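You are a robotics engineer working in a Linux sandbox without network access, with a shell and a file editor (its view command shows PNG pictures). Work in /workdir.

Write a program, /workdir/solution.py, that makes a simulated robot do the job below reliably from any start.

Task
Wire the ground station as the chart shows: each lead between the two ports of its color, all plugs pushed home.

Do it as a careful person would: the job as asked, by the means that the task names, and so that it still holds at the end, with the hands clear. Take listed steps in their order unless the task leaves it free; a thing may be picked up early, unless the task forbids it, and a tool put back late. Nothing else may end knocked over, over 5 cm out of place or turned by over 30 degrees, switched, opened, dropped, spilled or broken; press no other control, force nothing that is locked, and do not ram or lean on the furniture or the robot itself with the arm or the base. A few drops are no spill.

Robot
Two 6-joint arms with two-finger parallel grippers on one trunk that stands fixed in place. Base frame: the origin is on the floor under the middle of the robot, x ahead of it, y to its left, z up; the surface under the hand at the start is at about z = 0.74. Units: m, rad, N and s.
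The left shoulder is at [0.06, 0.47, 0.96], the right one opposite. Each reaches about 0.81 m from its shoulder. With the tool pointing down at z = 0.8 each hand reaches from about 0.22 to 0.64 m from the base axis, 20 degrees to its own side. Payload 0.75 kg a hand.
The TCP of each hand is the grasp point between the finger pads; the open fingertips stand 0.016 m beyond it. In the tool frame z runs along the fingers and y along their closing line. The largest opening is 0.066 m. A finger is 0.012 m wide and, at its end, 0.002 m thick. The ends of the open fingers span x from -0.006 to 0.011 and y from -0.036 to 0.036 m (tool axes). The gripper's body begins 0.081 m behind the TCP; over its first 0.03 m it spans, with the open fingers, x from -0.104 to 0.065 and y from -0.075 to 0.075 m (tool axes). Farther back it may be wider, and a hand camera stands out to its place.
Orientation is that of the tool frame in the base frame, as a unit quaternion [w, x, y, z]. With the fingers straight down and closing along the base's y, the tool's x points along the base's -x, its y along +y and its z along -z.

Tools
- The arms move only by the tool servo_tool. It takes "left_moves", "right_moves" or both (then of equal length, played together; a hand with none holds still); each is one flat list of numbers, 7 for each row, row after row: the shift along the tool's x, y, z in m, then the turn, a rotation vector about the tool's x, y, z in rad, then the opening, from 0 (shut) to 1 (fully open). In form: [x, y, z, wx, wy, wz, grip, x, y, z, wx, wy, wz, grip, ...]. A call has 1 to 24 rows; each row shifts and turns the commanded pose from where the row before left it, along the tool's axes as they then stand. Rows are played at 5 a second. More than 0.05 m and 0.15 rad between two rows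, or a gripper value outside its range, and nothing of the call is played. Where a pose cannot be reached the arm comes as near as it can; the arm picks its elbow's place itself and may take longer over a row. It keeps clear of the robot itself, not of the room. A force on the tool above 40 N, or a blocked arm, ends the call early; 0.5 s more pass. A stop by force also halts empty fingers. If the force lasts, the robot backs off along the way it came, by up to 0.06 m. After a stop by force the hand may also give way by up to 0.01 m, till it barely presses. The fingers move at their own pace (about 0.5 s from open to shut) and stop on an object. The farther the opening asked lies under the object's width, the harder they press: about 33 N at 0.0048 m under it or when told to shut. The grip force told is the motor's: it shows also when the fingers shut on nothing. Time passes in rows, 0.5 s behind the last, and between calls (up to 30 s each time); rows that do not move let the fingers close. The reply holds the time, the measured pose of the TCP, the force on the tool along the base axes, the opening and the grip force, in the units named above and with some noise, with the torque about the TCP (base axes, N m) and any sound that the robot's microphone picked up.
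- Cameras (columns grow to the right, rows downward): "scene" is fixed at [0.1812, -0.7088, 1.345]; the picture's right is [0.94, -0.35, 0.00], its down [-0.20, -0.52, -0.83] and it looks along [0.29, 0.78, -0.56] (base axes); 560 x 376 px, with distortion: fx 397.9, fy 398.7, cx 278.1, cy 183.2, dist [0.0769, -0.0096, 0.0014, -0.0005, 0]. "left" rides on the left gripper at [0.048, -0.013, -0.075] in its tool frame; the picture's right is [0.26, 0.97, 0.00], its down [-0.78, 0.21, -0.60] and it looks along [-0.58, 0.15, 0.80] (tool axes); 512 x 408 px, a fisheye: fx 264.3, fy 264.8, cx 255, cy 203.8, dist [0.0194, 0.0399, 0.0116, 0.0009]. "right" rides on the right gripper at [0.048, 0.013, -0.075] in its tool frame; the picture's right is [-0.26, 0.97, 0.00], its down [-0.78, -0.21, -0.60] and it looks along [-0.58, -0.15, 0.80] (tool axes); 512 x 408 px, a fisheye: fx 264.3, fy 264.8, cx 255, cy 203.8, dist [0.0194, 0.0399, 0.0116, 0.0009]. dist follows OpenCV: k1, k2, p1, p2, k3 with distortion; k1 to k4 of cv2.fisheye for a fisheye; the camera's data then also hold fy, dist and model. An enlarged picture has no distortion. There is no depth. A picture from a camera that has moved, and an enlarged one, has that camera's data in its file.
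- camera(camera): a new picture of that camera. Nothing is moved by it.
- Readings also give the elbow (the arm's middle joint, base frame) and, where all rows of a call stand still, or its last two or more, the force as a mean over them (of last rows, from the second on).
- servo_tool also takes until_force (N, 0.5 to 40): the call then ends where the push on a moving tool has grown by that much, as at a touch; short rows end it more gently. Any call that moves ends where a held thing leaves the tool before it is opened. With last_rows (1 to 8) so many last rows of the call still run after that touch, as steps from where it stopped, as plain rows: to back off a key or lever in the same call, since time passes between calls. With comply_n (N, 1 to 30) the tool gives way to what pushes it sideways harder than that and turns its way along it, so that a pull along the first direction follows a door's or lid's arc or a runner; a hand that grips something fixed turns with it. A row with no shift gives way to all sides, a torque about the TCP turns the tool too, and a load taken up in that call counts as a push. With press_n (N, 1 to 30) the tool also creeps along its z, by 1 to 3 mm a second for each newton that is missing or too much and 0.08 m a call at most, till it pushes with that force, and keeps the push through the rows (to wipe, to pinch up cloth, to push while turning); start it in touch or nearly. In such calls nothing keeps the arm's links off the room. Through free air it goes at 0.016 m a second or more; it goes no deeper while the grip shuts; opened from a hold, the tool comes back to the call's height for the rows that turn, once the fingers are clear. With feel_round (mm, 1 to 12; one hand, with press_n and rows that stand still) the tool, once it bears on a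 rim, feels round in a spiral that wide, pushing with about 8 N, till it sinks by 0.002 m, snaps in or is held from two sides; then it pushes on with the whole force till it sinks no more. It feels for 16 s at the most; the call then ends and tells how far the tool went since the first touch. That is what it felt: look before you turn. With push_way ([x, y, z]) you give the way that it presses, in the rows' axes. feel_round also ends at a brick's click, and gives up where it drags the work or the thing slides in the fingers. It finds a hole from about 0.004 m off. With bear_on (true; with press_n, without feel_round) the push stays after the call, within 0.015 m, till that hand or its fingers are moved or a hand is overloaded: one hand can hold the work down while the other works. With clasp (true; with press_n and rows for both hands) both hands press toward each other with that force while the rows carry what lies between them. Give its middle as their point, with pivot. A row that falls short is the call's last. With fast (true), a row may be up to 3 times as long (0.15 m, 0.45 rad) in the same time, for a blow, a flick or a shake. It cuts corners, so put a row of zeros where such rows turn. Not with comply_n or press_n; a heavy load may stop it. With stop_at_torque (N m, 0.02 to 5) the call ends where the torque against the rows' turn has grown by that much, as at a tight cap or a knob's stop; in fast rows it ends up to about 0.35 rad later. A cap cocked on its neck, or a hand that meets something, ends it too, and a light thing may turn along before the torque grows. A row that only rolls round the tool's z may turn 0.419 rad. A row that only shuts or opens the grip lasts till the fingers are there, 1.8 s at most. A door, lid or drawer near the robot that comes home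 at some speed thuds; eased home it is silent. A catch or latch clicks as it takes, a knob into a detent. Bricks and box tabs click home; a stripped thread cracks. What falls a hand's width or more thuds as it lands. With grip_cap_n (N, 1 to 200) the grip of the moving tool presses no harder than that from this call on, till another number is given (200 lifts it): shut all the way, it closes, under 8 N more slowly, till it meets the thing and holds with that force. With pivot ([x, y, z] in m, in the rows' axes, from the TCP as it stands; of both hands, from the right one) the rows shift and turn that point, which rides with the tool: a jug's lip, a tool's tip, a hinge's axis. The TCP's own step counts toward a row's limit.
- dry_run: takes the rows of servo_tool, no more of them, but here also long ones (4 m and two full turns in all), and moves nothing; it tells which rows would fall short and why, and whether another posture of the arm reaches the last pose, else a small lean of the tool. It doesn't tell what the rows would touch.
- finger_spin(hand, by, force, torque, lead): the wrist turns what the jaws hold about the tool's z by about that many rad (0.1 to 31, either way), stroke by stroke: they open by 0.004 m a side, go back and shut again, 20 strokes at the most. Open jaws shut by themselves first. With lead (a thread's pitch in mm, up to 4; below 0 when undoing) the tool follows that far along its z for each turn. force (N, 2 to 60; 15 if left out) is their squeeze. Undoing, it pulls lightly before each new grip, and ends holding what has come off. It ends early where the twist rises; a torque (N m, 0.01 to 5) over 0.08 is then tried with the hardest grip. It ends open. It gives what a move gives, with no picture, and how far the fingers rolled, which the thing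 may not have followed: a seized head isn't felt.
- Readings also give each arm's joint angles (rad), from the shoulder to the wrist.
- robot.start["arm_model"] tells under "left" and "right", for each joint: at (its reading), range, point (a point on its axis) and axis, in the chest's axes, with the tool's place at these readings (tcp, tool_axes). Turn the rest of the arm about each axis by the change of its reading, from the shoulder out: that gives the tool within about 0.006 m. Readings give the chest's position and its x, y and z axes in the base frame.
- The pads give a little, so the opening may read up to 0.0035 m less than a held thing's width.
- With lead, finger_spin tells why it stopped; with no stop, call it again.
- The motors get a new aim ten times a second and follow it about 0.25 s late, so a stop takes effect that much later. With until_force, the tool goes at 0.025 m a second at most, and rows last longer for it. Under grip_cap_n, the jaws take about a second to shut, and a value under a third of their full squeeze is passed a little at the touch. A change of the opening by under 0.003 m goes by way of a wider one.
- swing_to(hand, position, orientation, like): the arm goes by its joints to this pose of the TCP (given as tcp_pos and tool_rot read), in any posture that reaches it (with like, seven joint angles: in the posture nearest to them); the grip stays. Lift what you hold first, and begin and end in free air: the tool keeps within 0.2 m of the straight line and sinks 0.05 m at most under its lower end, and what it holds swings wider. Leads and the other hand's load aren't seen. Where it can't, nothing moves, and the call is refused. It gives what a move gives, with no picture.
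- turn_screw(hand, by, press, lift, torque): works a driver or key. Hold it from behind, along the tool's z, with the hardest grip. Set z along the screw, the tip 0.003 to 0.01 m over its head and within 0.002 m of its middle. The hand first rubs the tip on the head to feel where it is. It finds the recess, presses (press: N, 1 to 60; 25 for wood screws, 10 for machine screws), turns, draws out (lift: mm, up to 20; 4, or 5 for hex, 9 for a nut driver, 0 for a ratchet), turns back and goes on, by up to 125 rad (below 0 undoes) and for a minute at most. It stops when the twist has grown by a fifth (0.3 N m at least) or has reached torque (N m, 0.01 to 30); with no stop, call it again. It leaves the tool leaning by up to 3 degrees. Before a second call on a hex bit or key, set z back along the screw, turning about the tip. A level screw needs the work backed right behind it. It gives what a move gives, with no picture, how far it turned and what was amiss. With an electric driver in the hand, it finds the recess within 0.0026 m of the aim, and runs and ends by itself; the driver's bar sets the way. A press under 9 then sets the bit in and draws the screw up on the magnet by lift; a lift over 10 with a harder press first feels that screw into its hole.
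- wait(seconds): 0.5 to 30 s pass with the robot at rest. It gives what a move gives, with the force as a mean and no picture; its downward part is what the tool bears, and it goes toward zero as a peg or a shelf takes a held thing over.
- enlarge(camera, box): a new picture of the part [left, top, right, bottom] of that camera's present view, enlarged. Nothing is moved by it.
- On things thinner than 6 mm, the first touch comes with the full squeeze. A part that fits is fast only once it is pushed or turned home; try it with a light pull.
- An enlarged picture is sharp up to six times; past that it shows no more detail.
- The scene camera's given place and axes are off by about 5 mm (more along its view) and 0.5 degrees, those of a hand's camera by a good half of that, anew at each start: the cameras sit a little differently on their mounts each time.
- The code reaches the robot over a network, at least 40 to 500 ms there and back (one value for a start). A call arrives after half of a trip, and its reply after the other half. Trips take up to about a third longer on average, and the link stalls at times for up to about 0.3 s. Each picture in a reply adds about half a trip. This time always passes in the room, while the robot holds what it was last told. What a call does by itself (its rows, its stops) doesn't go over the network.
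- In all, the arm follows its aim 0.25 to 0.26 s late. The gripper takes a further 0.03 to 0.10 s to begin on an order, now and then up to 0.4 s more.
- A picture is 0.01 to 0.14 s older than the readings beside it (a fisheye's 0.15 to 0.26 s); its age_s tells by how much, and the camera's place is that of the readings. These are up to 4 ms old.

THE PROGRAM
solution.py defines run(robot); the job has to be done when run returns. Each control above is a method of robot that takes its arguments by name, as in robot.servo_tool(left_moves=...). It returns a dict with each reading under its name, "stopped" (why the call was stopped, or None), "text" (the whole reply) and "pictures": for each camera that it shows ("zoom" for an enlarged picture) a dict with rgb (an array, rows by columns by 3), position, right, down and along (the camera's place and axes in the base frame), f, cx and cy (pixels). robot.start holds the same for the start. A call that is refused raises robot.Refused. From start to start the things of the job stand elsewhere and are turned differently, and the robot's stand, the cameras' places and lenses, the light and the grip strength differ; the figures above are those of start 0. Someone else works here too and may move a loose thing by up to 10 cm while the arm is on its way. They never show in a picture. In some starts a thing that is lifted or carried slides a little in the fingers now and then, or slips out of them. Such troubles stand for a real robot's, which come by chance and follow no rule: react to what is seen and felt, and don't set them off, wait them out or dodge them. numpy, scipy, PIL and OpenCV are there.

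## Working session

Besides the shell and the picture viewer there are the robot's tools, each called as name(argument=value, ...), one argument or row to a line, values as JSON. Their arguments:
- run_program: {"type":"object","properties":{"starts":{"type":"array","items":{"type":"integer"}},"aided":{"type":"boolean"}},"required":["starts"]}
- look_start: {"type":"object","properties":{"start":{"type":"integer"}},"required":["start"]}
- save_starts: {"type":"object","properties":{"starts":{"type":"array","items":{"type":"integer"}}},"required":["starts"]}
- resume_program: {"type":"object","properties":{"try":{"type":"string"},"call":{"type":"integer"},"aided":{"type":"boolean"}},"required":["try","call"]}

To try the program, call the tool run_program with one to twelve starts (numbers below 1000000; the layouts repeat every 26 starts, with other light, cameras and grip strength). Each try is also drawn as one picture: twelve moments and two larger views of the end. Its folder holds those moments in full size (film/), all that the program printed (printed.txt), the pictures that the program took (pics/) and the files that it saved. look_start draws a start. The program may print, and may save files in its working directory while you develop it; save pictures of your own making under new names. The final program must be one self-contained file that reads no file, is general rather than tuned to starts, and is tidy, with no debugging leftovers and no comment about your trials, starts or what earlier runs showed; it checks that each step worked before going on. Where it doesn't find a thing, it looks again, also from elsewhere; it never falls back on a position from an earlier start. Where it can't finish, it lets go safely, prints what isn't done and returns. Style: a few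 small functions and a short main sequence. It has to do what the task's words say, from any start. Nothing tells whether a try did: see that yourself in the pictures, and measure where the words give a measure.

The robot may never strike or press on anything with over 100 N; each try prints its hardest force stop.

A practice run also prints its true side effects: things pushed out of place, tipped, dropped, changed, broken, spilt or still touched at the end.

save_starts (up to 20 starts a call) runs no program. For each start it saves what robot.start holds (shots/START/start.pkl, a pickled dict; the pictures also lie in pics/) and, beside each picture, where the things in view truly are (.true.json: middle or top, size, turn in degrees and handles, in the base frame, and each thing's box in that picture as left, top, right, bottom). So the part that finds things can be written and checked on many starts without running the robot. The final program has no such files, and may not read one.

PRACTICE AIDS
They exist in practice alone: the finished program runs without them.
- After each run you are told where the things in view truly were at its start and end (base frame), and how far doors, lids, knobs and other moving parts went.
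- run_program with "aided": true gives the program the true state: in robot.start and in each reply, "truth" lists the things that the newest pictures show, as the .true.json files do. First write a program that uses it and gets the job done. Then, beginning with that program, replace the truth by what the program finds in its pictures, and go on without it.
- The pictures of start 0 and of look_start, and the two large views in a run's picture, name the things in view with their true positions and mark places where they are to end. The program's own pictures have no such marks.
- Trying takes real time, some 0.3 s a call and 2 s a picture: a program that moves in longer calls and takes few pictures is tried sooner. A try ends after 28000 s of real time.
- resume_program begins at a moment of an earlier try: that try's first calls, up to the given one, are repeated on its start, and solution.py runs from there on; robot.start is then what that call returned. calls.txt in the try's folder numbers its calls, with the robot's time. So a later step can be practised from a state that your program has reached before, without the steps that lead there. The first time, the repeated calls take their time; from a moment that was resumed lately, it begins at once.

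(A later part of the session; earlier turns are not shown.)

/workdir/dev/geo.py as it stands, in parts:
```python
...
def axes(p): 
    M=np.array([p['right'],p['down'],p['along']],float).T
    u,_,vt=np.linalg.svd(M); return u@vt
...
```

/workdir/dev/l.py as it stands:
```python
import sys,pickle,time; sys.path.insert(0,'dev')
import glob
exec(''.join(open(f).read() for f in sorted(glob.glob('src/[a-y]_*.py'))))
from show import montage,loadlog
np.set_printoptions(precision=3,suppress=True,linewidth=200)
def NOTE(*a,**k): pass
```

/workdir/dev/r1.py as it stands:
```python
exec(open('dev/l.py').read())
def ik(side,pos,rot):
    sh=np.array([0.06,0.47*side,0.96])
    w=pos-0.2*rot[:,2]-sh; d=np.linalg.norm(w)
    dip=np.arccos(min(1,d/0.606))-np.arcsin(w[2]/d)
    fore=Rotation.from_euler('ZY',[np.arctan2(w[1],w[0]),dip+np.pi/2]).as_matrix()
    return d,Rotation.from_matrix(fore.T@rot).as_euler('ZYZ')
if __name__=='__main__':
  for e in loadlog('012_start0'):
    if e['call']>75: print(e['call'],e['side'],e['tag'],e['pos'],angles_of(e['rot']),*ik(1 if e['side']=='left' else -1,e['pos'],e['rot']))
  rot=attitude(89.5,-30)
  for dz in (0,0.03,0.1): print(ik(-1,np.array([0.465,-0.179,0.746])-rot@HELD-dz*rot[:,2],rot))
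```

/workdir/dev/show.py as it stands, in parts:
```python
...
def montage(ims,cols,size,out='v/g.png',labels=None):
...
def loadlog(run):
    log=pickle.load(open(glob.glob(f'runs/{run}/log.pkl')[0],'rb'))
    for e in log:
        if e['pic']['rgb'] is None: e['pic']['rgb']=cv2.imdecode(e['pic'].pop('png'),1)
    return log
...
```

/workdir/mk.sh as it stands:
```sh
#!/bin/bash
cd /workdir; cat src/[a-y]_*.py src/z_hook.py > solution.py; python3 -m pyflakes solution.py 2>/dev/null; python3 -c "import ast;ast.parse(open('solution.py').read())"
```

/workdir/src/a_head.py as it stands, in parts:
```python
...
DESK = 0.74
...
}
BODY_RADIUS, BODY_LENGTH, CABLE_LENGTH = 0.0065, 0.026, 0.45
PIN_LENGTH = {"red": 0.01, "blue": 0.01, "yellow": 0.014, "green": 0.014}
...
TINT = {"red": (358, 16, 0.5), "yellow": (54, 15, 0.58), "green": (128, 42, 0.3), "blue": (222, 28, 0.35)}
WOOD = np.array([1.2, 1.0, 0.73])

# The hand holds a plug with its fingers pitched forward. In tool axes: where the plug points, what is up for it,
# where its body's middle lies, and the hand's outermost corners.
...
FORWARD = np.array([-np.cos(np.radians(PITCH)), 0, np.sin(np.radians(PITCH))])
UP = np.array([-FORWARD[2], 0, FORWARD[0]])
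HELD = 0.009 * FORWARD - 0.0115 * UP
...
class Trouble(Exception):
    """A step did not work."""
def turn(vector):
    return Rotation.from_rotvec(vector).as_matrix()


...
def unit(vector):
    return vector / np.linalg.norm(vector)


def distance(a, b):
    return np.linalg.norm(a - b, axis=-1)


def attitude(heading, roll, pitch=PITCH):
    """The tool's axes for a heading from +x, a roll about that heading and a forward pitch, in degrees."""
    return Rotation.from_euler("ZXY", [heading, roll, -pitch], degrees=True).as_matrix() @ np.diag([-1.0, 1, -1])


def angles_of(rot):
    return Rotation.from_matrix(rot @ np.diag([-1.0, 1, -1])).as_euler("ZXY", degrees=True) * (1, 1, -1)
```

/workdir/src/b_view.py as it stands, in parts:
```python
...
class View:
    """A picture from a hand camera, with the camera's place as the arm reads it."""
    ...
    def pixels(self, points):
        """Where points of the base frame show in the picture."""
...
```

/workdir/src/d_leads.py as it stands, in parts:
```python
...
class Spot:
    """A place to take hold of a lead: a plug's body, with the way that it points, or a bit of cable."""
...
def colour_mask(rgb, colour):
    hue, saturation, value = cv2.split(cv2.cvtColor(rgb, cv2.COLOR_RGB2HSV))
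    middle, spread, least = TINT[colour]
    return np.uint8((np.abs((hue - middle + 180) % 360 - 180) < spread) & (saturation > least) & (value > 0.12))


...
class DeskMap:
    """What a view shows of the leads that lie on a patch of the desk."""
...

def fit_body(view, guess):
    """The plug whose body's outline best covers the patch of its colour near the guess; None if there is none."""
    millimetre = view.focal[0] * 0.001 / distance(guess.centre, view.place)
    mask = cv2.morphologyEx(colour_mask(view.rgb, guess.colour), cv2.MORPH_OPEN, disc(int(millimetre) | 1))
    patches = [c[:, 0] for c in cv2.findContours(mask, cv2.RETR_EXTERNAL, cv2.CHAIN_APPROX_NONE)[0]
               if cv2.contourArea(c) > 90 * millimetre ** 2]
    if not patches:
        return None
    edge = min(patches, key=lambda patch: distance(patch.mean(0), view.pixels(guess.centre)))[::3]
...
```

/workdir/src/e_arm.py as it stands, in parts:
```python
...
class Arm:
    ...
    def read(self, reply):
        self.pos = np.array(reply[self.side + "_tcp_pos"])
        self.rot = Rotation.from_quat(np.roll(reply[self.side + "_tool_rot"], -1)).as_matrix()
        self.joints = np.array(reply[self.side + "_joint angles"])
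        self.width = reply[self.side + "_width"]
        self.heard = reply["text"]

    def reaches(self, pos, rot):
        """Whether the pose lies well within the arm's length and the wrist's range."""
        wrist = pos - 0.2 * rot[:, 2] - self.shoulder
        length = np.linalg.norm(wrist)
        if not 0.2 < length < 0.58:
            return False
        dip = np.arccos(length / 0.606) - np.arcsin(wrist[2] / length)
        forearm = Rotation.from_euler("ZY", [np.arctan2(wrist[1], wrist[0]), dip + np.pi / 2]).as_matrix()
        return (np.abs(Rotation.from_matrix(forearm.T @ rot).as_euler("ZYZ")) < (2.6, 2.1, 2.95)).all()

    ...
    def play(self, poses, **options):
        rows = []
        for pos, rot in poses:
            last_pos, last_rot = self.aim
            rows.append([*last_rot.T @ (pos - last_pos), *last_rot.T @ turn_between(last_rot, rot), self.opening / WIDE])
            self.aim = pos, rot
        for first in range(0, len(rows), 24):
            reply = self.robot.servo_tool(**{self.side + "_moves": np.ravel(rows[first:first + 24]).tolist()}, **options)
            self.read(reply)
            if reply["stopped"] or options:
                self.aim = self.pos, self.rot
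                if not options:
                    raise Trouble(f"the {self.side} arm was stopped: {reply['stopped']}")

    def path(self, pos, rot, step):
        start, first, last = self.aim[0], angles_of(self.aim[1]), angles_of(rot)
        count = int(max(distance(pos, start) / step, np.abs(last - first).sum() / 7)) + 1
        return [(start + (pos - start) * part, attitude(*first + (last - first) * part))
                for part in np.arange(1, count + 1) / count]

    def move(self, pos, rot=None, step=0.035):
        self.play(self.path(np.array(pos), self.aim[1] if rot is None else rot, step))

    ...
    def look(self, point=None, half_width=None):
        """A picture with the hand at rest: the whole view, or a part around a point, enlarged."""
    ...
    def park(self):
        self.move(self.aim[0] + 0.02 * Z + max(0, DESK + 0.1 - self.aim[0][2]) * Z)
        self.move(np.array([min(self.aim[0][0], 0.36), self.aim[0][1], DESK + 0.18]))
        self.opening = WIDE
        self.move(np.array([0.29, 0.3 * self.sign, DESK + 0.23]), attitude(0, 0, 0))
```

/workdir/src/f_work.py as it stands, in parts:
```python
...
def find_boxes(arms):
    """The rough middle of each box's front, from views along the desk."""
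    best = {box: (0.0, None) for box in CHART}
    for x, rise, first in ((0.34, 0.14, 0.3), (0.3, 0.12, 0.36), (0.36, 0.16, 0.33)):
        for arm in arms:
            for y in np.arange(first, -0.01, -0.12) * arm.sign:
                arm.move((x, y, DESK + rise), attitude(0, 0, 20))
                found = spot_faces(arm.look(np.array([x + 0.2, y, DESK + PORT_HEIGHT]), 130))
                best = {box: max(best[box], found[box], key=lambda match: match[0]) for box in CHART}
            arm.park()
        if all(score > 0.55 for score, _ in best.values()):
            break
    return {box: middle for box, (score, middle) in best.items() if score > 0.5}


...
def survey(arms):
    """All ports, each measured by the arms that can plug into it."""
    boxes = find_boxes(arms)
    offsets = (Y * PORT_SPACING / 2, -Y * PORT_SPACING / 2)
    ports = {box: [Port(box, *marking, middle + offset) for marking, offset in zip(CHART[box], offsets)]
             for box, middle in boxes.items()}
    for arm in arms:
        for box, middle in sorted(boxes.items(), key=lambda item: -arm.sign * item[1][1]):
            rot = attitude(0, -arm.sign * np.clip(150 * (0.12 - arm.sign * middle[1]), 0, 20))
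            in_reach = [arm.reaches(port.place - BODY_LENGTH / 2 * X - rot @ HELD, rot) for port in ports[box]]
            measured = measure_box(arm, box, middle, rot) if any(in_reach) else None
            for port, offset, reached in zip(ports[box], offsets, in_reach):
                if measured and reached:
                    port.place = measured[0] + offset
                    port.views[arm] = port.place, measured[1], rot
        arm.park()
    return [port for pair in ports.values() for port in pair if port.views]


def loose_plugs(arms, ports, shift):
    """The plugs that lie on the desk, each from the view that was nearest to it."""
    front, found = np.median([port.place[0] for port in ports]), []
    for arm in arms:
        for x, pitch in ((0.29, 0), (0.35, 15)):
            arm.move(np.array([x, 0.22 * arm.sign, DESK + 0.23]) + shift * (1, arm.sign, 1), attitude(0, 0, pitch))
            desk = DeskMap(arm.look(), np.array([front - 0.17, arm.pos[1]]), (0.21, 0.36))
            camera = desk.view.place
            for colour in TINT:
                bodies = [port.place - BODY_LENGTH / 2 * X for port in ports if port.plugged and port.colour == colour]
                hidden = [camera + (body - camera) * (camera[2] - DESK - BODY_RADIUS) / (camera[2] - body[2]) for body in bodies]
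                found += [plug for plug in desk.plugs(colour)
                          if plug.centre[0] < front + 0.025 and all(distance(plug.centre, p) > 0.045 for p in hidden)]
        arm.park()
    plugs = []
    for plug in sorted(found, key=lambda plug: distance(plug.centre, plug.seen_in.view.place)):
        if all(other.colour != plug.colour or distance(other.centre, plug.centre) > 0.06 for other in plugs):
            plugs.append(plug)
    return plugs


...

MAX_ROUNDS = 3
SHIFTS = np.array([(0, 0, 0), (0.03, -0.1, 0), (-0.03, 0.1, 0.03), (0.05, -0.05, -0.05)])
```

View /workdir/v/g.png

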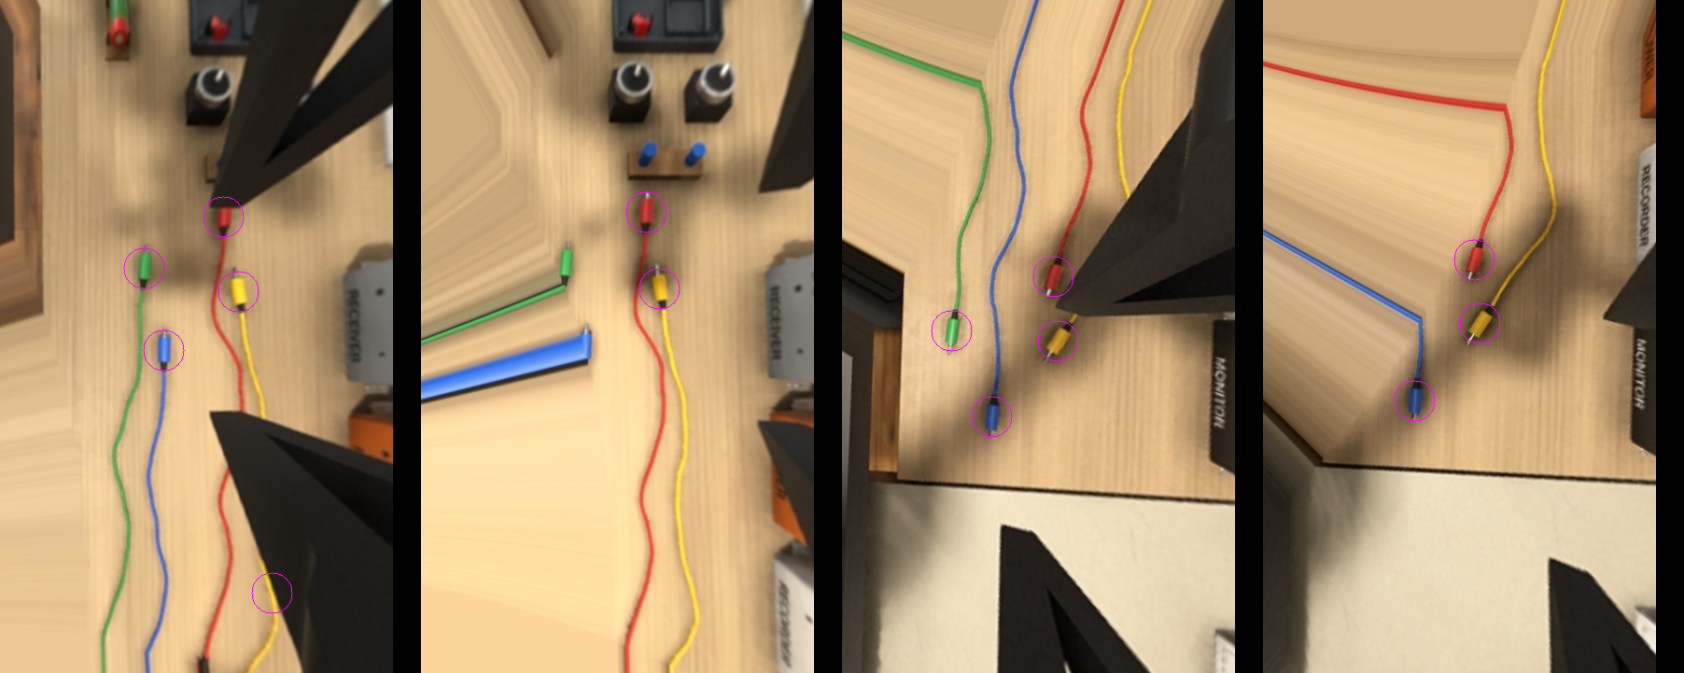

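```bash
cd /workdir; python3 - <<'E'
import re
def sub(f,a,b):
    s=open(f).read(); assert s.count(a)==1,(f,a,s.count(a)); open(f,'w').write(s.replace(a,b))
f='src/e_arm.py'
sub(f,'''        """Whether the pose lies well within the arm's length and the wrist's range."""''','''        """Whether the pose lies well within the arm's length and the wrist's range, with the wrist bent."""''')
sub(f,'''        return (np.abs(Rotation.from_matrix(forearm.T @ rot).as_euler("ZYZ")) < (2.6, 2.1, 2.95)).all()''','''        swivel, bend, spin = np.abs(Rotation.from_matrix(forearm.T @ rot).as_euler("ZYZ"))
        return swivel < 1.8 and 0.3 < bend < 2.1 and spin < 2.95''')
sub(f,'''            if reply["stopped"] or options:
                self.aim = self.pos, self.rot
                if not options:
                    raise Trouble(f"the {self.side} arm was stopped: {reply['stopped']}")''','''            hindered = reply["stopped"] or "out of reach" in reply["text"]
            if hindered or options:
                self.aim = self.pos, self.rot
                if not options:
                    raise Trouble(f"the {self.side} arm did not get through: {reply['stopped'] or 'out of reach'}")''')
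sub(f,'''        start, first, last = self.aim[0], angles_of(self.aim[1]), angles_of(rot)
        count = int(max(distance(pos, start) / step, np.abs(last - first).sum() / 7)) + 1
        return [(start + (pos - start) * part, attitude(*first + (last - first) * part))
                for part in np.arange(1, count + 1) / count]''','''        """Poses along a straight line. In a wide turn the fingers point farther down, which keeps the wrist bent."""
        start, first, last = self.aim[0], angles_of(self.aim[1]), angles_of(rot)
        dip = np.array([0, 0, min(first[2], last[2], abs(last[0] - first[0]) / 5)])
        count = int(max(distance(pos, start) / step, (np.abs(last - first) + 2 * dip).sum() / 7)) + 1
        return [(start + (pos - start) * part, attitude(*first + (last - first) * part - dip * np.sin(np.pi * part)))
                for part in np.arange(1, count + 1) / count]''')
f='src/f_work.py'
sub(f,'''            rot = attitude(0, -arm.sign * np.clip(150 * (0.12 - arm.sign * middle[1]), 0, 20))''','''            rot = attitude(0, arm.sign * np.interp(arm.sign * middle[1], (-0.01, 0.12, 0.18, 0.33), (-20, 0, 0, 15)))''')
sub(f,'''    front, found = np.median([port.place[0] for port in ports]), []
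    for arm in arms:
        for x, pitch in ((0.29, 0), (0.35, 15)):
            arm.move(np.array([x, 0.22 * arm.sign, DESK + 0.23]) + shift * (1, arm.sign, 1), attitude(0, 0, pitch))
            desk = DeskMap(arm.look(), np.array([front - 0.17, arm.pos[1]]), (0.21, 0.36))''','''    (front, middle, _), found = np.mean([port.place for port in ports], axis=0), []
    for arm in arms:
        for x, y, pitch in ((0.29, 0.25, 0), (0.35, 0.27, 15), (0.31, 0.08, 5)):
            arm.move(np.array([x, middle + y * arm.sign, DESK + 0.23]) + shift * (1, arm.sign, 1), attitude(0, 0, pitch))
            desk = DeskMap(arm.look(), np.array([front - 0.17, arm.pos[1]]), (0.21, 0.24))''')
sub(f,'''MAX_ROUNDS = 3''','''MAX_ROUNDS = 7''')
sub(f,'''            arm.park()
        port.failures +=''','''            arm.park()
            plug = awkward
        port.failures +=''')
E
cat > dev/r3.py <<'E'
exec(open('dev/r1.py').read().split("if __name__")[0])
for y in np.arange(-0.06,0.41,0.03):
    rot = attitude(0, np.interp(y, (-0.01, 0.12, 0.18, 0.33), (-20, 0, 0, 15)))
    print(round(y,2),*[ (round(d,3),a) for d,a in [ik(1,np.array([x,y,z])-rot@HELD,rot) for x,z in((0.517,0.78),(0.42,0.81))]])
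E
python3 dev/r3.py; ./mk.sh
```

```text
-0.06 (np.float64(0.582), array([ 0.344,  0.726, -1.218])) (np.float64(0.531), array([ 0.533,  0.631, -1.53 ]))
-0.03 (np.float64(0.559), array([ 0.372,  0.605, -1.239])) (np.float64(0.504), array([ 0.579,  0.55 , -1.569]))
0.0 (np.float64(0.539), array([ 0.403,  0.549, -1.244])) (np.float64(0.483), array([ 0.616,  0.514, -1.582]))
0.03 (np.float64(0.527), array([ 0.453,  0.577, -1.237])) (np.float64(0.47), array([ 0.631,  0.555, -1.548]))
0.06 (np.float64(0.516), array([ 0.503,  0.607, -1.23 ])) (np.float64(0.457), array([ 0.651,  0.597, -1.517]))
0.09 (np.float64(0.504), array([ 0.555,  0.638, -1.223])) (np.float64(0.444), array([ 0.676,  0.638, -1.489]))
0.12 (np.float64(0.494), array([ 0.609,  0.668, -1.217])) (np.float64(0.432), array([ 0.705,  0.677, -1.465]))
0.15 (np.float64(0.473), array([ 0.641,  0.602, -1.224])) (np.float64(0.408), array([ 0.746,  0.619, -1.48 ]))
0.18 (np.float64(0.453), array([ 0.673,  0.539, -1.226])) (np.float64(0.385), array([ 0.789,  0.562, -1.491]))
0.21 (np.float64(0.44), array([ 0.727,  0.541, -1.225])) (np.float64(0.37), array([ 0.828,  0.569, -1.478]))
0.24 (np.float64(0.428), array([ 0.784,  0.543, -1.226])) (np.float64(0.355), array([ 0.871,  0.576, -1.466]))
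0.27 (np.float64(0.417), array([ 0.846,  0.545, -1.23 ])) (np.float64(0.341), array([ 0.92 ,  0.581, -1.456]))
0.3 (np.float64(0.406), array([ 0.912,  0.547, -1.235])) (np.float64(0.328), array([ 0.975,  0.586, -1.449]))
0.33 (np.float64(0.395), array([ 0.983,  0.55 , -1.244])) (np.float64(0.315), array([ 1.037,  0.59 , -1.445]))
0.36 (np.float64(0.382), array([ 1.038,  0.497, -1.246])) (np.float64(0.298), array([ 1.104,  0.536, -1.447]))
0.39 (np.float64(0.371), array([ 1.094,  0.445, -1.244])) (np.float64(0.283), array([ 1.178,  0.48 , -1.446]))
```

run_program(
  starts=[0],
  aided=true,
)

```text
start 0: the program ran to its end; ended at 410 s after 403 calls; force stops 0; side effects: none; picture: runs/014_start0/film.png
truly, at the start (base frame, m): red lead middle [0.43, 0.129, 0.744]; red plug middle [0.488, 0.363, 0.746], turned 177.0 degrees; red plug middle [0.369, -0.104, 0.746], turned 178.0 degrees; blue lead middle [0.315, -0.03, 0.743]; blue plug middle [0.33, 0.217, 0.746], turned 177.0 degrees; blue plug middle [0.303, -0.277, 0.746], turned 177.0 degrees; yellow lead middle [0.439, -0.002, 0.743]; yellow plug middle [0.417, 0.247, 0.746], turned -179.0 degrees; yellow plug middle [0.458, -0.251, 0.746], turned -176.0 degrees; green lead middle [0.284, 0.059, 0.743]; green plug middle [0.311, 0.308, 0.746], turned 174.0 degrees; green plug middle [0.256, -0.189, 0.746], turned 174.0 degrees; blue stick end middle [0.395, 0.415, 0.759], turned -90.0 degrees; blue stick end middle [0.445, 0.415, 0.759], turned -90.0 degrees; peg block middle [0.42, 0.415, 0.747], turned -90.0 degrees; wiring chart middle [0.706, 0.129, 0.923], turned -89.0 degrees
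truly, at the end (base frame, m): red lead middle [0.341, 0.111, 0.747]; red plug middle [0.432, 0.276, 0.749], turned 64.0 degrees; red plug middle [0.353, -0.124, 0.746], turned 171.0 degrees; blue lead middle [0.315, -0.03, 0.743]; blue plug middle [0.33, 0.217, 0.746], turned 175.0 degrees; blue plug middle [0.303, -0.277, 0.746], turned 177.0 degrees; yellow lead middle [0.388, 0.039, 0.747]; yellow plug middle [0.404, 0.281, 0.746], turned 12.0 degrees; yellow plug middle [0.361, -0.196, 0.747], turned 0.0 degrees; green lead middle [0.284, 0.059, 0.743]; green plug middle [0.311, 0.308, 0.746], turned 174.0 degrees; green plug middle [0.256, -0.189, 0.746], turned 174.0 degrees; blue stick end middle [0.395, 0.415, 0.759], turned -90.0 degrees; peg block middle [0.42, 0.415, 0.747], turned -90.0 degrees; blue stick end middle [0.445, 0.415, 0.759], turned -90.0 degrees; stick gimbal middle [0.38, 0.485, 0.762], turned -90.0 degrees
  84 handle colour=red at=[0.481 0.356 0.747] port=RECEIVERDC arm=None
  84 tug arm=left at=[0.475 0.292 0.746] angles=[75.7 -20.0 30.0] end=[0.380 0.280 0.747]
 128 handle colour=yellow at=[0.473 -0.248 0.747] port=RECORDERIN arm=None
 128 tug arm=left at=[0.474 -0.106 0.746] angles=[-82.5 30.0 30.0] end=[0.380 -0.040 0.747]
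 174 handle colour=yellow at=[0.473 -0.242 0.747] port=RECORDERIN arm=None
 174 tug arm=left at=[0.473 -0.108 0.746] angles=[-85.4 30.0 30.0] end=[0.380 -0.040 0.747]
 222 handle colour=yellow at=[0.475 -0.239 0.747] port=RECORDERIN arm=None
 222 tug arm=right at=[0.469 -0.118 0.746] angles=[-88.9 30.0 30.0] end=[0.340 -0.080 0.747]
 270 handle colour=red at=[0.398 0.360 0.747] port=RECEIVERDC arm=left
 276   fit tool=[8.7 3.6 -34.6] yaw_pitch=[0.7 -2.7] w=25.90 true=([0.404, 0.367, 0.746], 174.0, 90)
 286   fit tool=[6.8 1.9 -4.3] yaw_pitch=[2.2 2.9] w=10.80 true=([0.4, 0.352, 0.778], 177.0, 91)
 293   fit tool=[7.5 1.1 -4.2] yaw_pitch=[1.0 2.0] w=10.80 true=([0.492, 0.265, 0.781], 86.0, 89)
the red plug sits badly in the fingers
 323 handle colour=yellow at=[0.383 -0.206 0.746] port=RECORDERIN arm=right
 329   fit tool=[8.3 -3.4 -33.7] yaw_pitch=[-0.8 1.5] w=25.90 true=([0.372, -0.212, 0.746], 9.0, 88)
 338   fit failed 
the yellow plug is not in the fingers
 368 handle colour=red at=[0.434 0.273 0.746] port=RECEIVERDC arm=left
 374   fit tool=[-1.6 1.2 -31.7] yaw_pitch=[2.1 -14.2] w=25.90 true=([0.435, 0.279, 0.749], 74.0, 78)
 377   fit tool=[-2.1 -1.4 -31.7] yaw_pitch=[0.4 -14.2] w=25.90 true=([0.435, 0.279, 0.749], 74.0, 78)
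 380   fit tool=[-2.3 -1.4 -31.8] yaw_pitch=[0.2 -14.1] w=25.90 true=([0.435, 0.279, 0.749], 74.0, 78)
 387   fit tool=[3.6 0.3 -0.8] yaw_pitch=[-1.0 -10.6] w=10.80 true=([0.42, 0.277, 0.785], 75.0, 78)
 393   fit tool=[2.0 0.0 0.0] yaw_pitch=[-0.9 -11.2] w=10.80 true=([0.489, 0.265, 0.781], 55.0, 78)
 393 line score=0.98 turn=[0.3 -10.5 1.3] off=[-4.6 0.6 -1.5] hole=[0.0 0.8 -0.4]
 397   fit tool=[14.3 3.2 -5.2] yaw_pitch=[-6.7 -11.5] w=10.80 true=([0.487, 0.266, 0.782], 87.0, 89)
the red plug is not in the fingers
not plugged in: ['RECEIVER DC', 'RECEIVER AV', 'POWER A', 'POWER B', 'RECORDER IN', 'RECORDER OUT', 'MONITOR DC', 'MONITOR AV']
```

```bash
cd /workdir; python3 dev/show.py 5 380 014_start0 128 403 hover,tug,pick_up,held,line; cp v/g.png v/g1.png
```

```text
(no output)
```

View /workdir/v/g1.png

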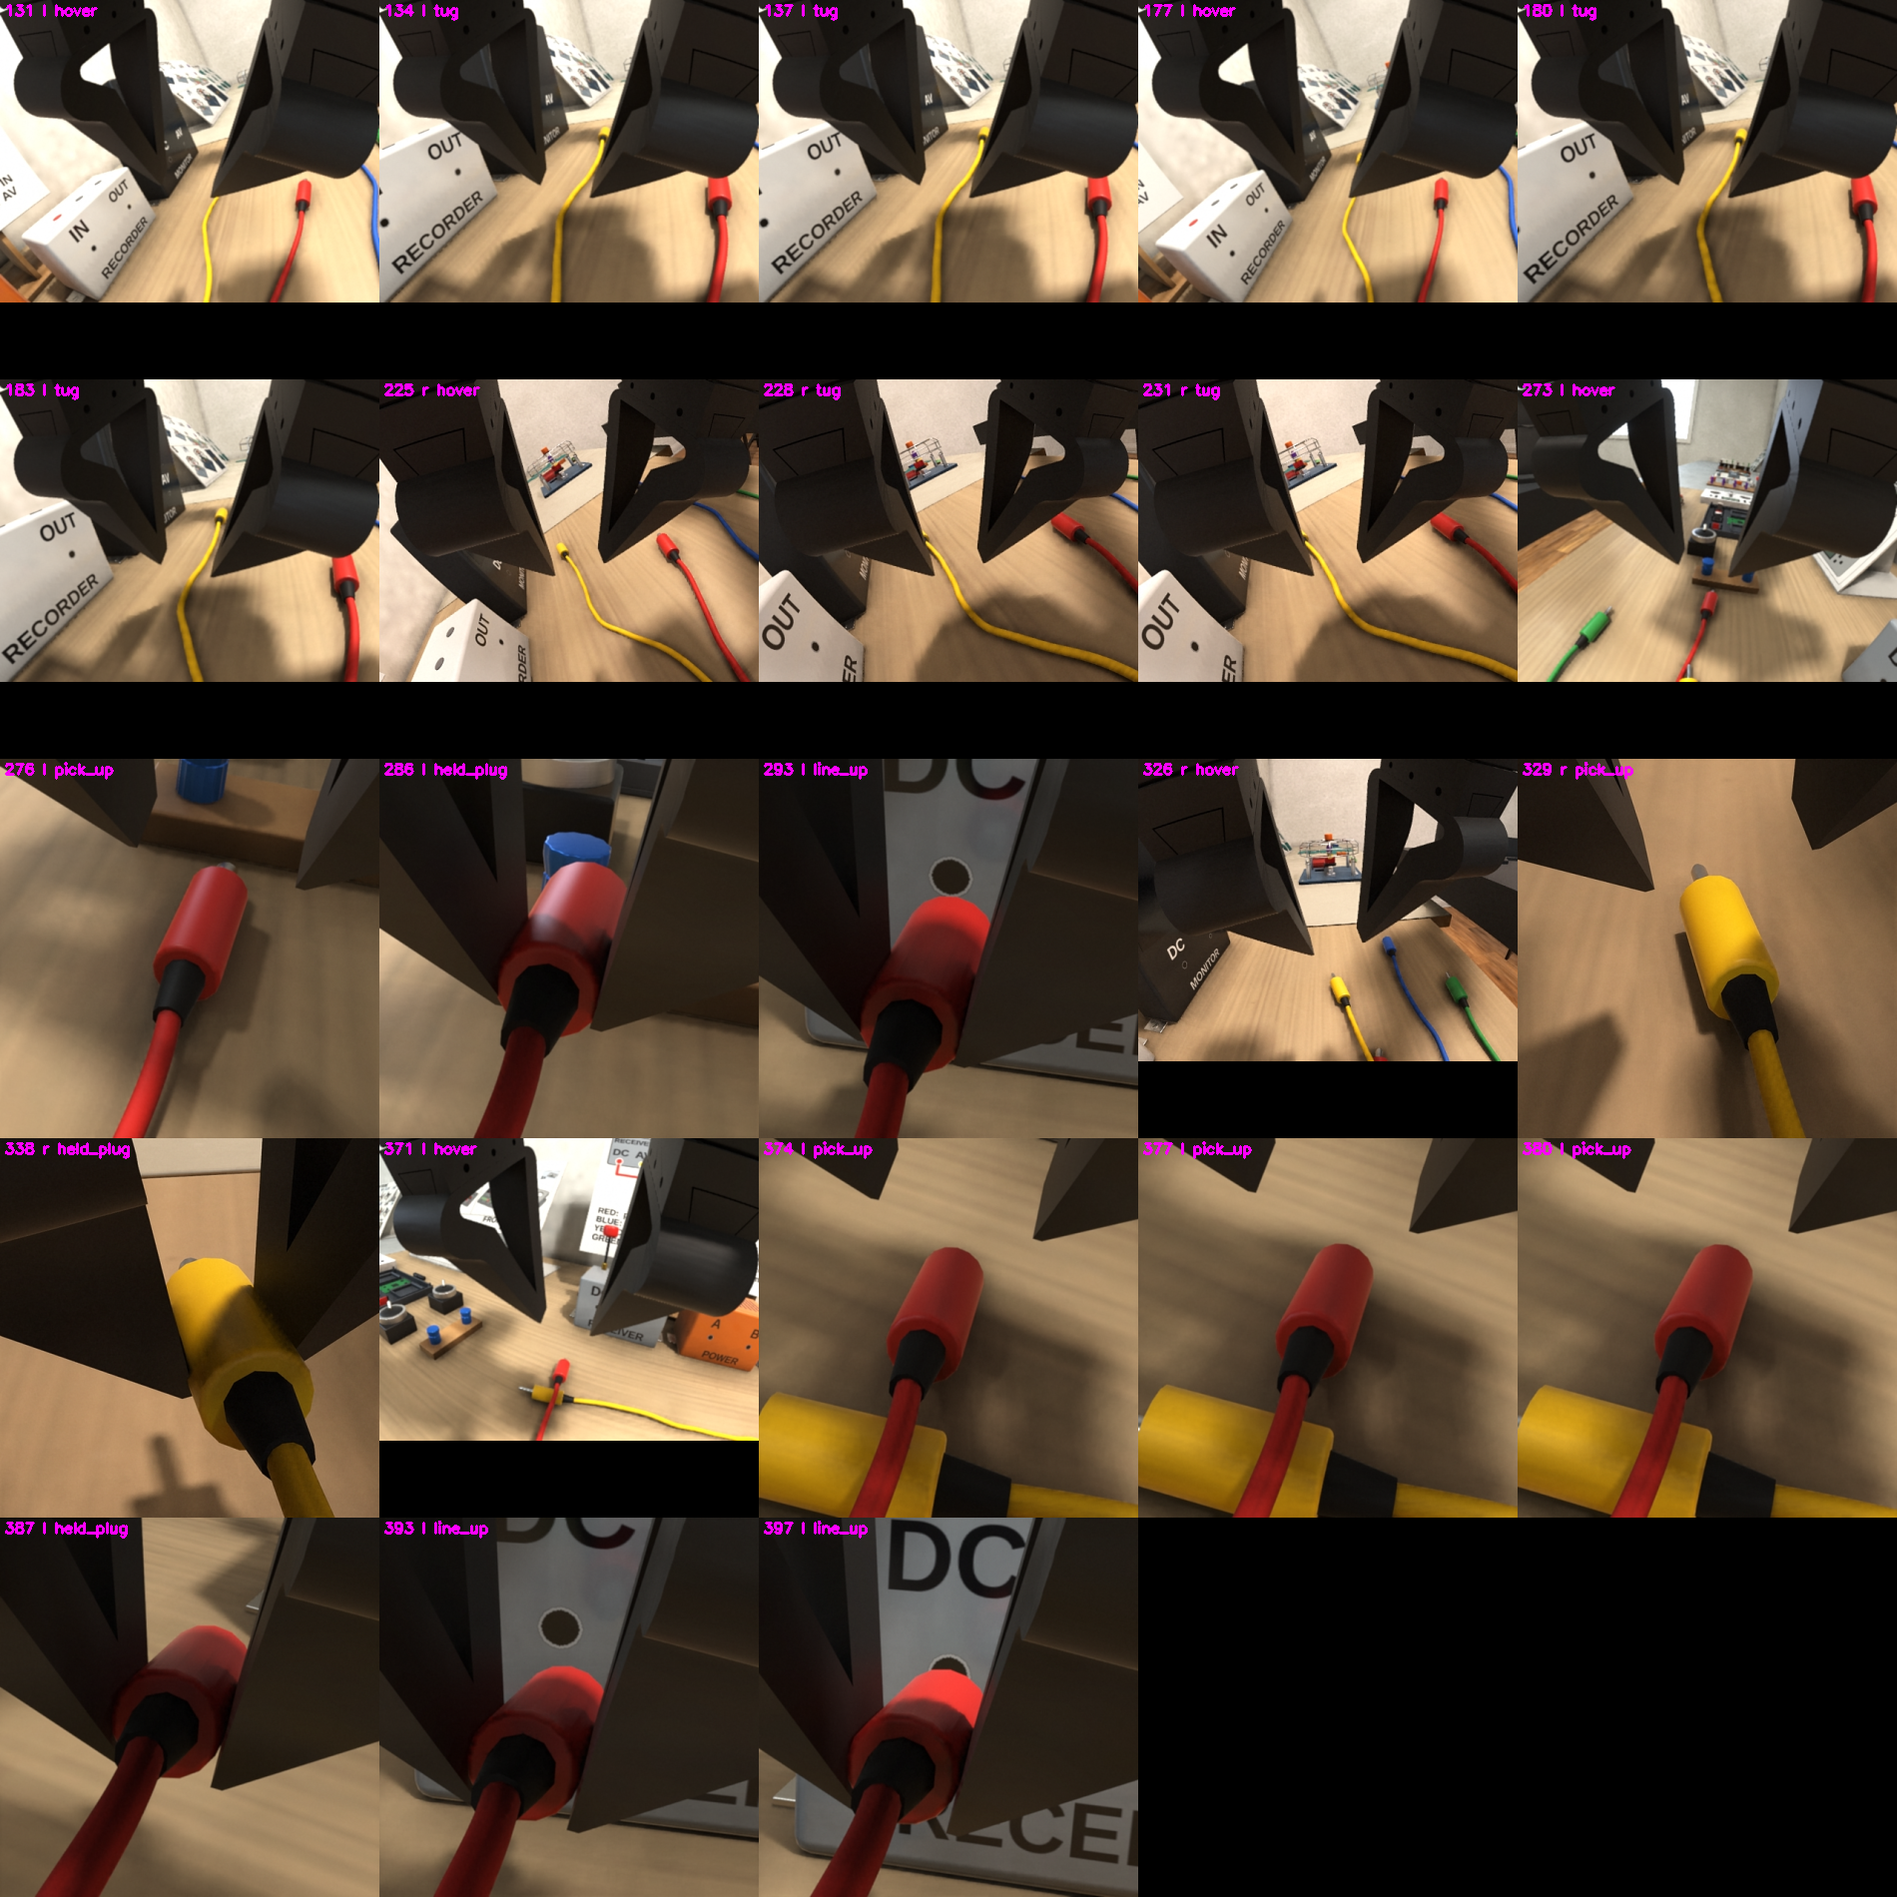

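```bash
cd /workdir; cat > dev/r4.py <<'E'
exec(open('dev/l.py').read())
ims=[]
for e in loadlog('014_start0'):
    if 'guess' in e and e['call'] in (276,286,293,329,338,387,393,397):
        v=View(e['pic'],e['balance']); m=colour_mask(v.rgb,e['guess'][0]); print(e['call'],v.rgb.shape,v.focal,e['balance'])
        im=((v.rgb.clip(0,1)**0.7)*255).astype(np.uint8).copy()
        cv2.drawContours(im,cv2.findContours(m,cv2.RETR_LIST,cv2.CHAIN_APPROX_NONE)[0],-1,(0,255,255),1)
        ims.append(im[::-1,::-1])
montage(ims,4,480)
E
python3 dev/r4.py
```

```text
276 (512, 512, 3) [839.6 839.6] [1.005 1.    0.984]
286 (512, 512, 3) [1070.4 1070.4] [1.005 1.    0.984]
293 (512, 512, 3) [1078.8 1078.8] [1.005 1.    0.984]
329 (512, 512, 3) [852. 852.] [0.968 1.    0.999]
338 (512, 512, 3) [1068.4 1068.4] [0.968 1.    0.999]
387 (512, 512, 3) [1070.4 1070.4] [1.005 1.    0.984]
393 (512, 512, 3) [1079.9 1079.9] [1.005 1.    0.984]
397 (512, 512, 3) [1079.9 1079.9] [1.005 1.    0.984]
```

View /workdir/v/g.png

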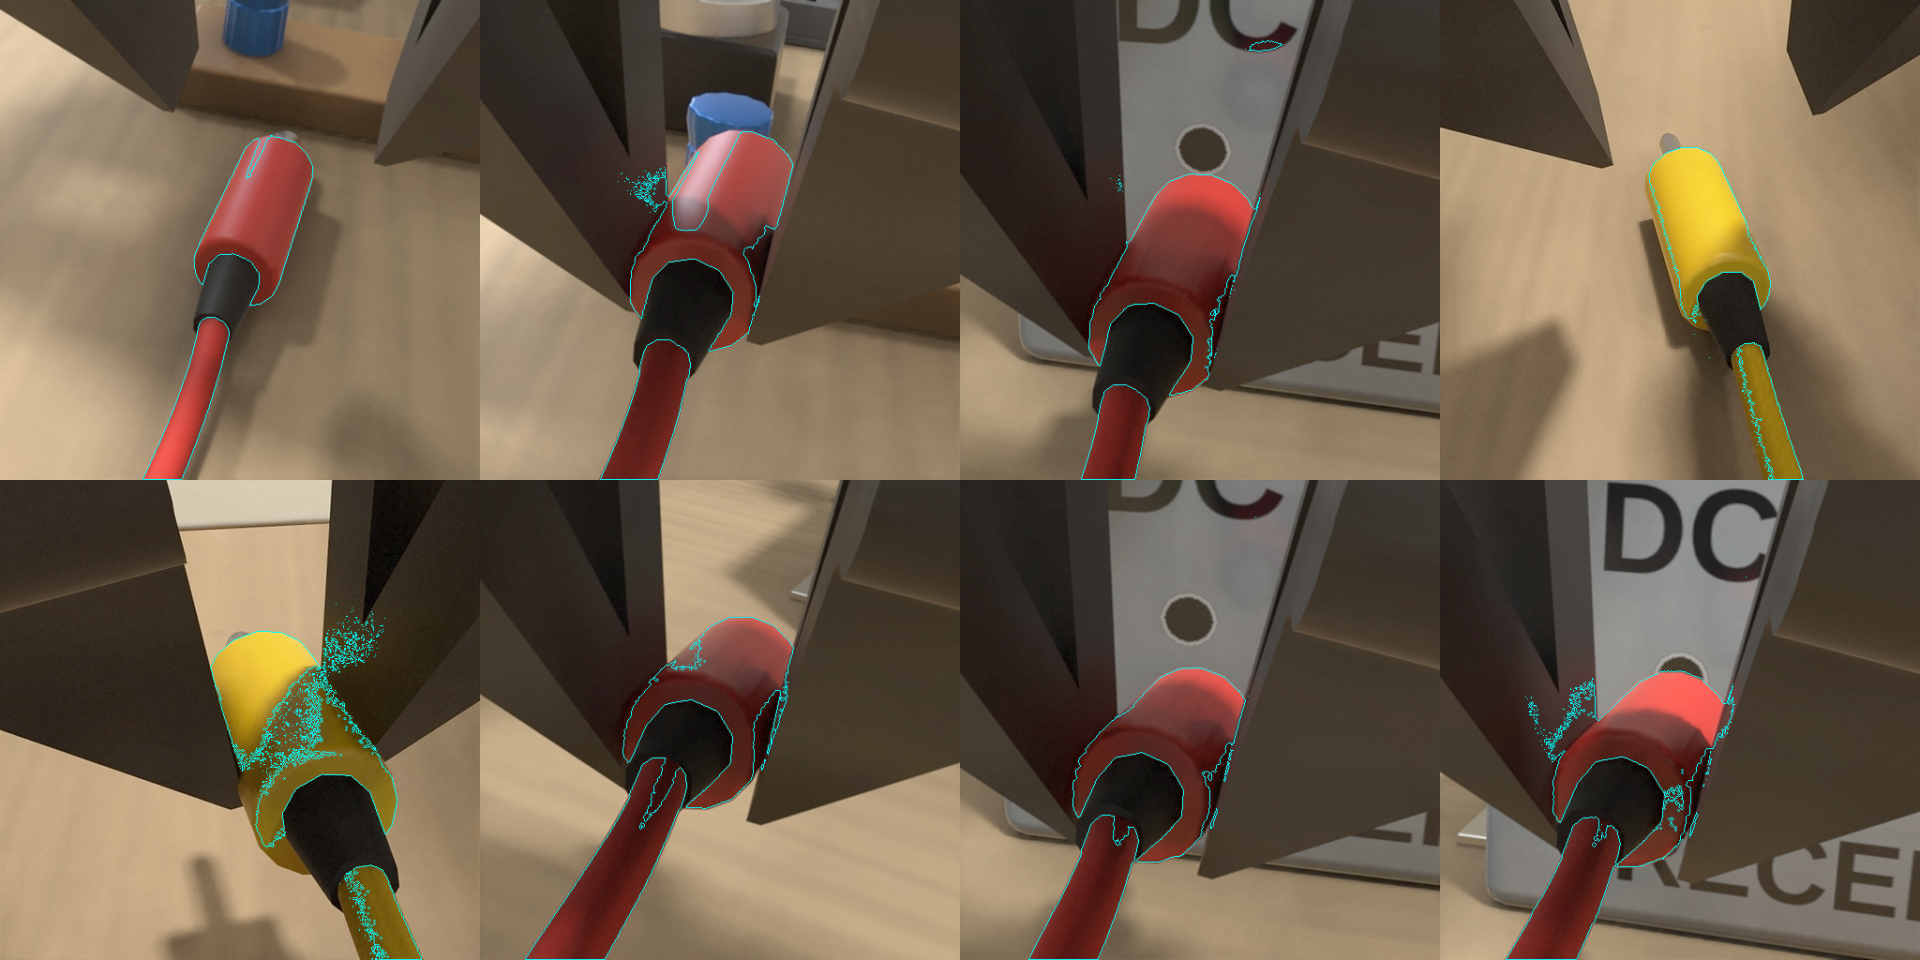

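```bash
cd /workdir; python3 - <<'E'
s=open('src/d_leads.py').read()
i=s.index('def fit_body')
s=s[:i]+'''def body_edges(plug, eye):
    """Points on the edges of a plug's colour as seen from the eye, and at each the way out of that colour."""
    side = unit(np.cross(plug.axis, eye - plug.centre))
    angles, half = np.linspace(0, np.pi, 15)[:, None], plug.axis * (BODY_LENGTH / 2 - BEVEL)
    arc = np.cos(angles) * side + np.sin(angles) * np.cross(side, plug.axis)
    flank, sides = np.linspace(-0.8, 0.8, 6)[:, None] * half, np.tile(side, (6, 1))
    ways = np.r_[arc, -arc, sides, -sides]
    body = np.r_[np.tile(half, (15, 1)), np.tile(-half, (15, 1)), flank, flank] + 0.99 * BODY_RADIUS * ways
    boot = BOOT_RADIUS * arc - plug.axis * BODY_LENGTH / 2
    return plug.centre + np.r_[body, boot], np.r_[ways, -arc]


def fit_body(view, guess):
    """The plug whose edges fit the picture best near a guess; None if there is none."""
    millimetre = view.focal[0] * 0.001 / distance(guess.centre, view.place)
    tint = np.log(view.rgb + 0.04) @ np.float32(CHROMA[guess.colour])
    side = unit(np.cross(Z, guess.axis))

    def changed(change):
        twist = turn(change[3] * side + change[4] * np.cross(guess.axis, side))
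        return Spot(guess.colour, guess.centre + change[:3], twist @ guess.axis)

    def contrast(points, ways, width):
        smooth = cv2.GaussianBlur(tint, (0, 0), 600 * width * millimetre)
        inner, outer = (cv2.remap(smooth, np.float32(view.pixels(points + sign * width * ways)), None, cv2.INTER_LINEAR)
                        for sign in (-1, 1))
        return inner - outer

    points, ways = body_edges(guess, view.place)
    steps = np.arange(-0.014, 0.0141, 0.001)
    shifts = np.array([a * view.axes[0] + b * view.axes[1] for a in steps for b in steps])
    scores = np.clip(contrast(points + shifts[:, None], ways, 0.001), -0.2, 0.5).sum(1)
    change = np.r_[shifts[scores.argmax()], 0, 0]
    for reach in (0.003, 0.002, 0.0012, 0.0006):
        points, ways = body_edges(changed(change), view.place)
        tried = points + np.linspace(-reach, reach, 41)[:, None, None] * ways
        strength = contrast(tried, ways, max(reach / 6, 0.0002))
        edges, weights = view.pixels(tried[strength.argmax(0), range(len(points))]), np.clip(strength.max(0) / 0.25, 0, 1)
        outward = view.pixels(points + 0.001 * ways) - view.pixels(points)
        outward /= np.linalg.norm(outward, axis=1, keepdims=True) * millimetre

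        def gaps(change):
            return ((view.pixels(body_edges(changed(change), view.place)[0]) - edges) * outward).sum(1)

        change = least_squares(lambda c: np.r_[weights * gaps(c), c * (30, 30, 30, 1, 1)], change, loss="cauchy",
                               f_scale=250 * reach, x_scale=(0.01, 0.01, 0.01, 0.5, 0.5)).x
    QUALITY[:] = [np.mean((weights > 0.5) & (np.abs(gaps(change)) < 0.35)), edges, weights]
    return changed(change) if np.mean((weights > 0.5) & (np.abs(gaps(change)) < 0.35)) > 0.5 else None


QUALITY = []
'''
open('src/d_leads.py','w').write(s)
s=open('src/a_head.py').read()
s=s.replace("BODY_RADIUS, BODY_LENGTH, CABLE_LENGTH = 0.0065, 0.026, 0.45","BODY_RADIUS, BODY_LENGTH, BEVEL, BOOT_RADIUS, CABLE_LENGTH = 0.0065, 0.026, 0.0004, 0.0045, 0.45")
s=s.replace("WOOD = np.array([1.2, 1.0, 0.73])",'''WOOD = np.array([1.2, 1.0, 0.73])
# The mix of the logarithms of red, green and blue that sets each colour off from the desk and the boxes.
CHROMA = {"red": (1, -1.7, 0.7), "yellow": (-0.4, 1.2, -0.8), "green": (-0.7, 1, -0.3), "blue": (-0.4, -0.4, 0.8)}''')
open('src/a_head.py','w').write(s)
E
cat > dev/r4.py <<'E'
exec(open('dev/l.py').read())
ims=[];labels=[]
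lo,hi=(int(sys.argv[2]),int(sys.argv[3])) if len(sys.argv)>3 else (0,9999)
for e in loadlog(sys.argv[1]):
    if 'guess' in e and lo<=e['call']<=hi and (len(sys.argv)<5 or any(t in e['tag'] for t in sys.argv[4].split(','))):
        v=View(e['pic'],e['balance']); g=Spot(*e['guess']); t=time.time(); p=fit_body(v,g); t=time.time()-t
        im=((v.rgb.clip(0,1)**0.7)*255).astype(np.uint8).copy()
        for q,w in zip(QUALITY[1],QUALITY[2]): cv2.circle(im,tuple(int(x*16) for x in q),32,(255,255,255) if w>0.5 else (0,0,255),1,cv2.LINE_AA,4)
        if p:
            for q in v.pixels(body_edges(p,v.place)[0]): cv2.circle(im,tuple(int(x*16) for x in q),16,(0,255,255),-1,cv2.LINE_AA,4)
            B = np.array([FORWARD, Y, UP]) @ e['rot'].T
            print(e['call'],e['side'],e['tag'],round(QUALITY[0],2),(B@(p.centre-e['pos']-e['rot']@HELD)*1000).round(1),np.degrees((B@p.axis)[1:]).round(1),p.centre,round(t,2))
        else: print(e['call'],'fail',QUALITY[0])
        ims.append(im[::-1,::-1]); labels.append(e['call'])
montage(ims,4 if len(ims)<13 else 6,480 if len(ims)<13 else 320,labels=labels)
E
python3 dev/r4.py 014_start0
```

```text
276 left pick_up 0.74 [ 10.6   4.1 -36.6] [-0.6  4.1] [0.4   0.367 0.742] 0.16
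286 left held_plug 0.67 [ 4.9  1.4 -3.3] [0.8 2.8] [0.396 0.355 0.774] 0.15
293 left line_up 0.56 [-0. -0. -0.] [-0.  0.] [0.49  0.267 0.781] 0.09
329 right pick_up 0.77 [  6.6  -2.9 -32.5] [-0.1  2.2] [ 0.37  -0.206  0.741] 0.16
338 right held_plug 0.74 [-3.8 -4.5 -2.7] [-0.7  0.3] [ 0.355 -0.193  0.765] 0.16
374 left pick_up 0.74 [  0.4   1.6 -34.1] [ 0.9 -8.5] [0.438 0.28  0.745] 0.17
377 left pick_up 0.7 [  0.5  -1.  -34.6] [-0.9 -8.1] [0.438 0.28  0.745] 0.17
380 left pick_up 0.72 [ -0.2  -1.  -34.2] [-1.  -8.3] [0.437 0.28  0.745] 0.17
387 left held_plug 0.74 [ 3.1  0.4 -0.8] [-1.7 -9. ] [0.423 0.28  0.782] 0.21
393 left line_up 0.63 [ 2.8  0.4 -0.6] [-1.5 -9. ] [0.493 0.267 0.778] 0.2
397 left line_up 0.61 [ 3.1  0.9 -0.7] [-1.1 -8.4] [0.49  0.269 0.779] 0.2
```

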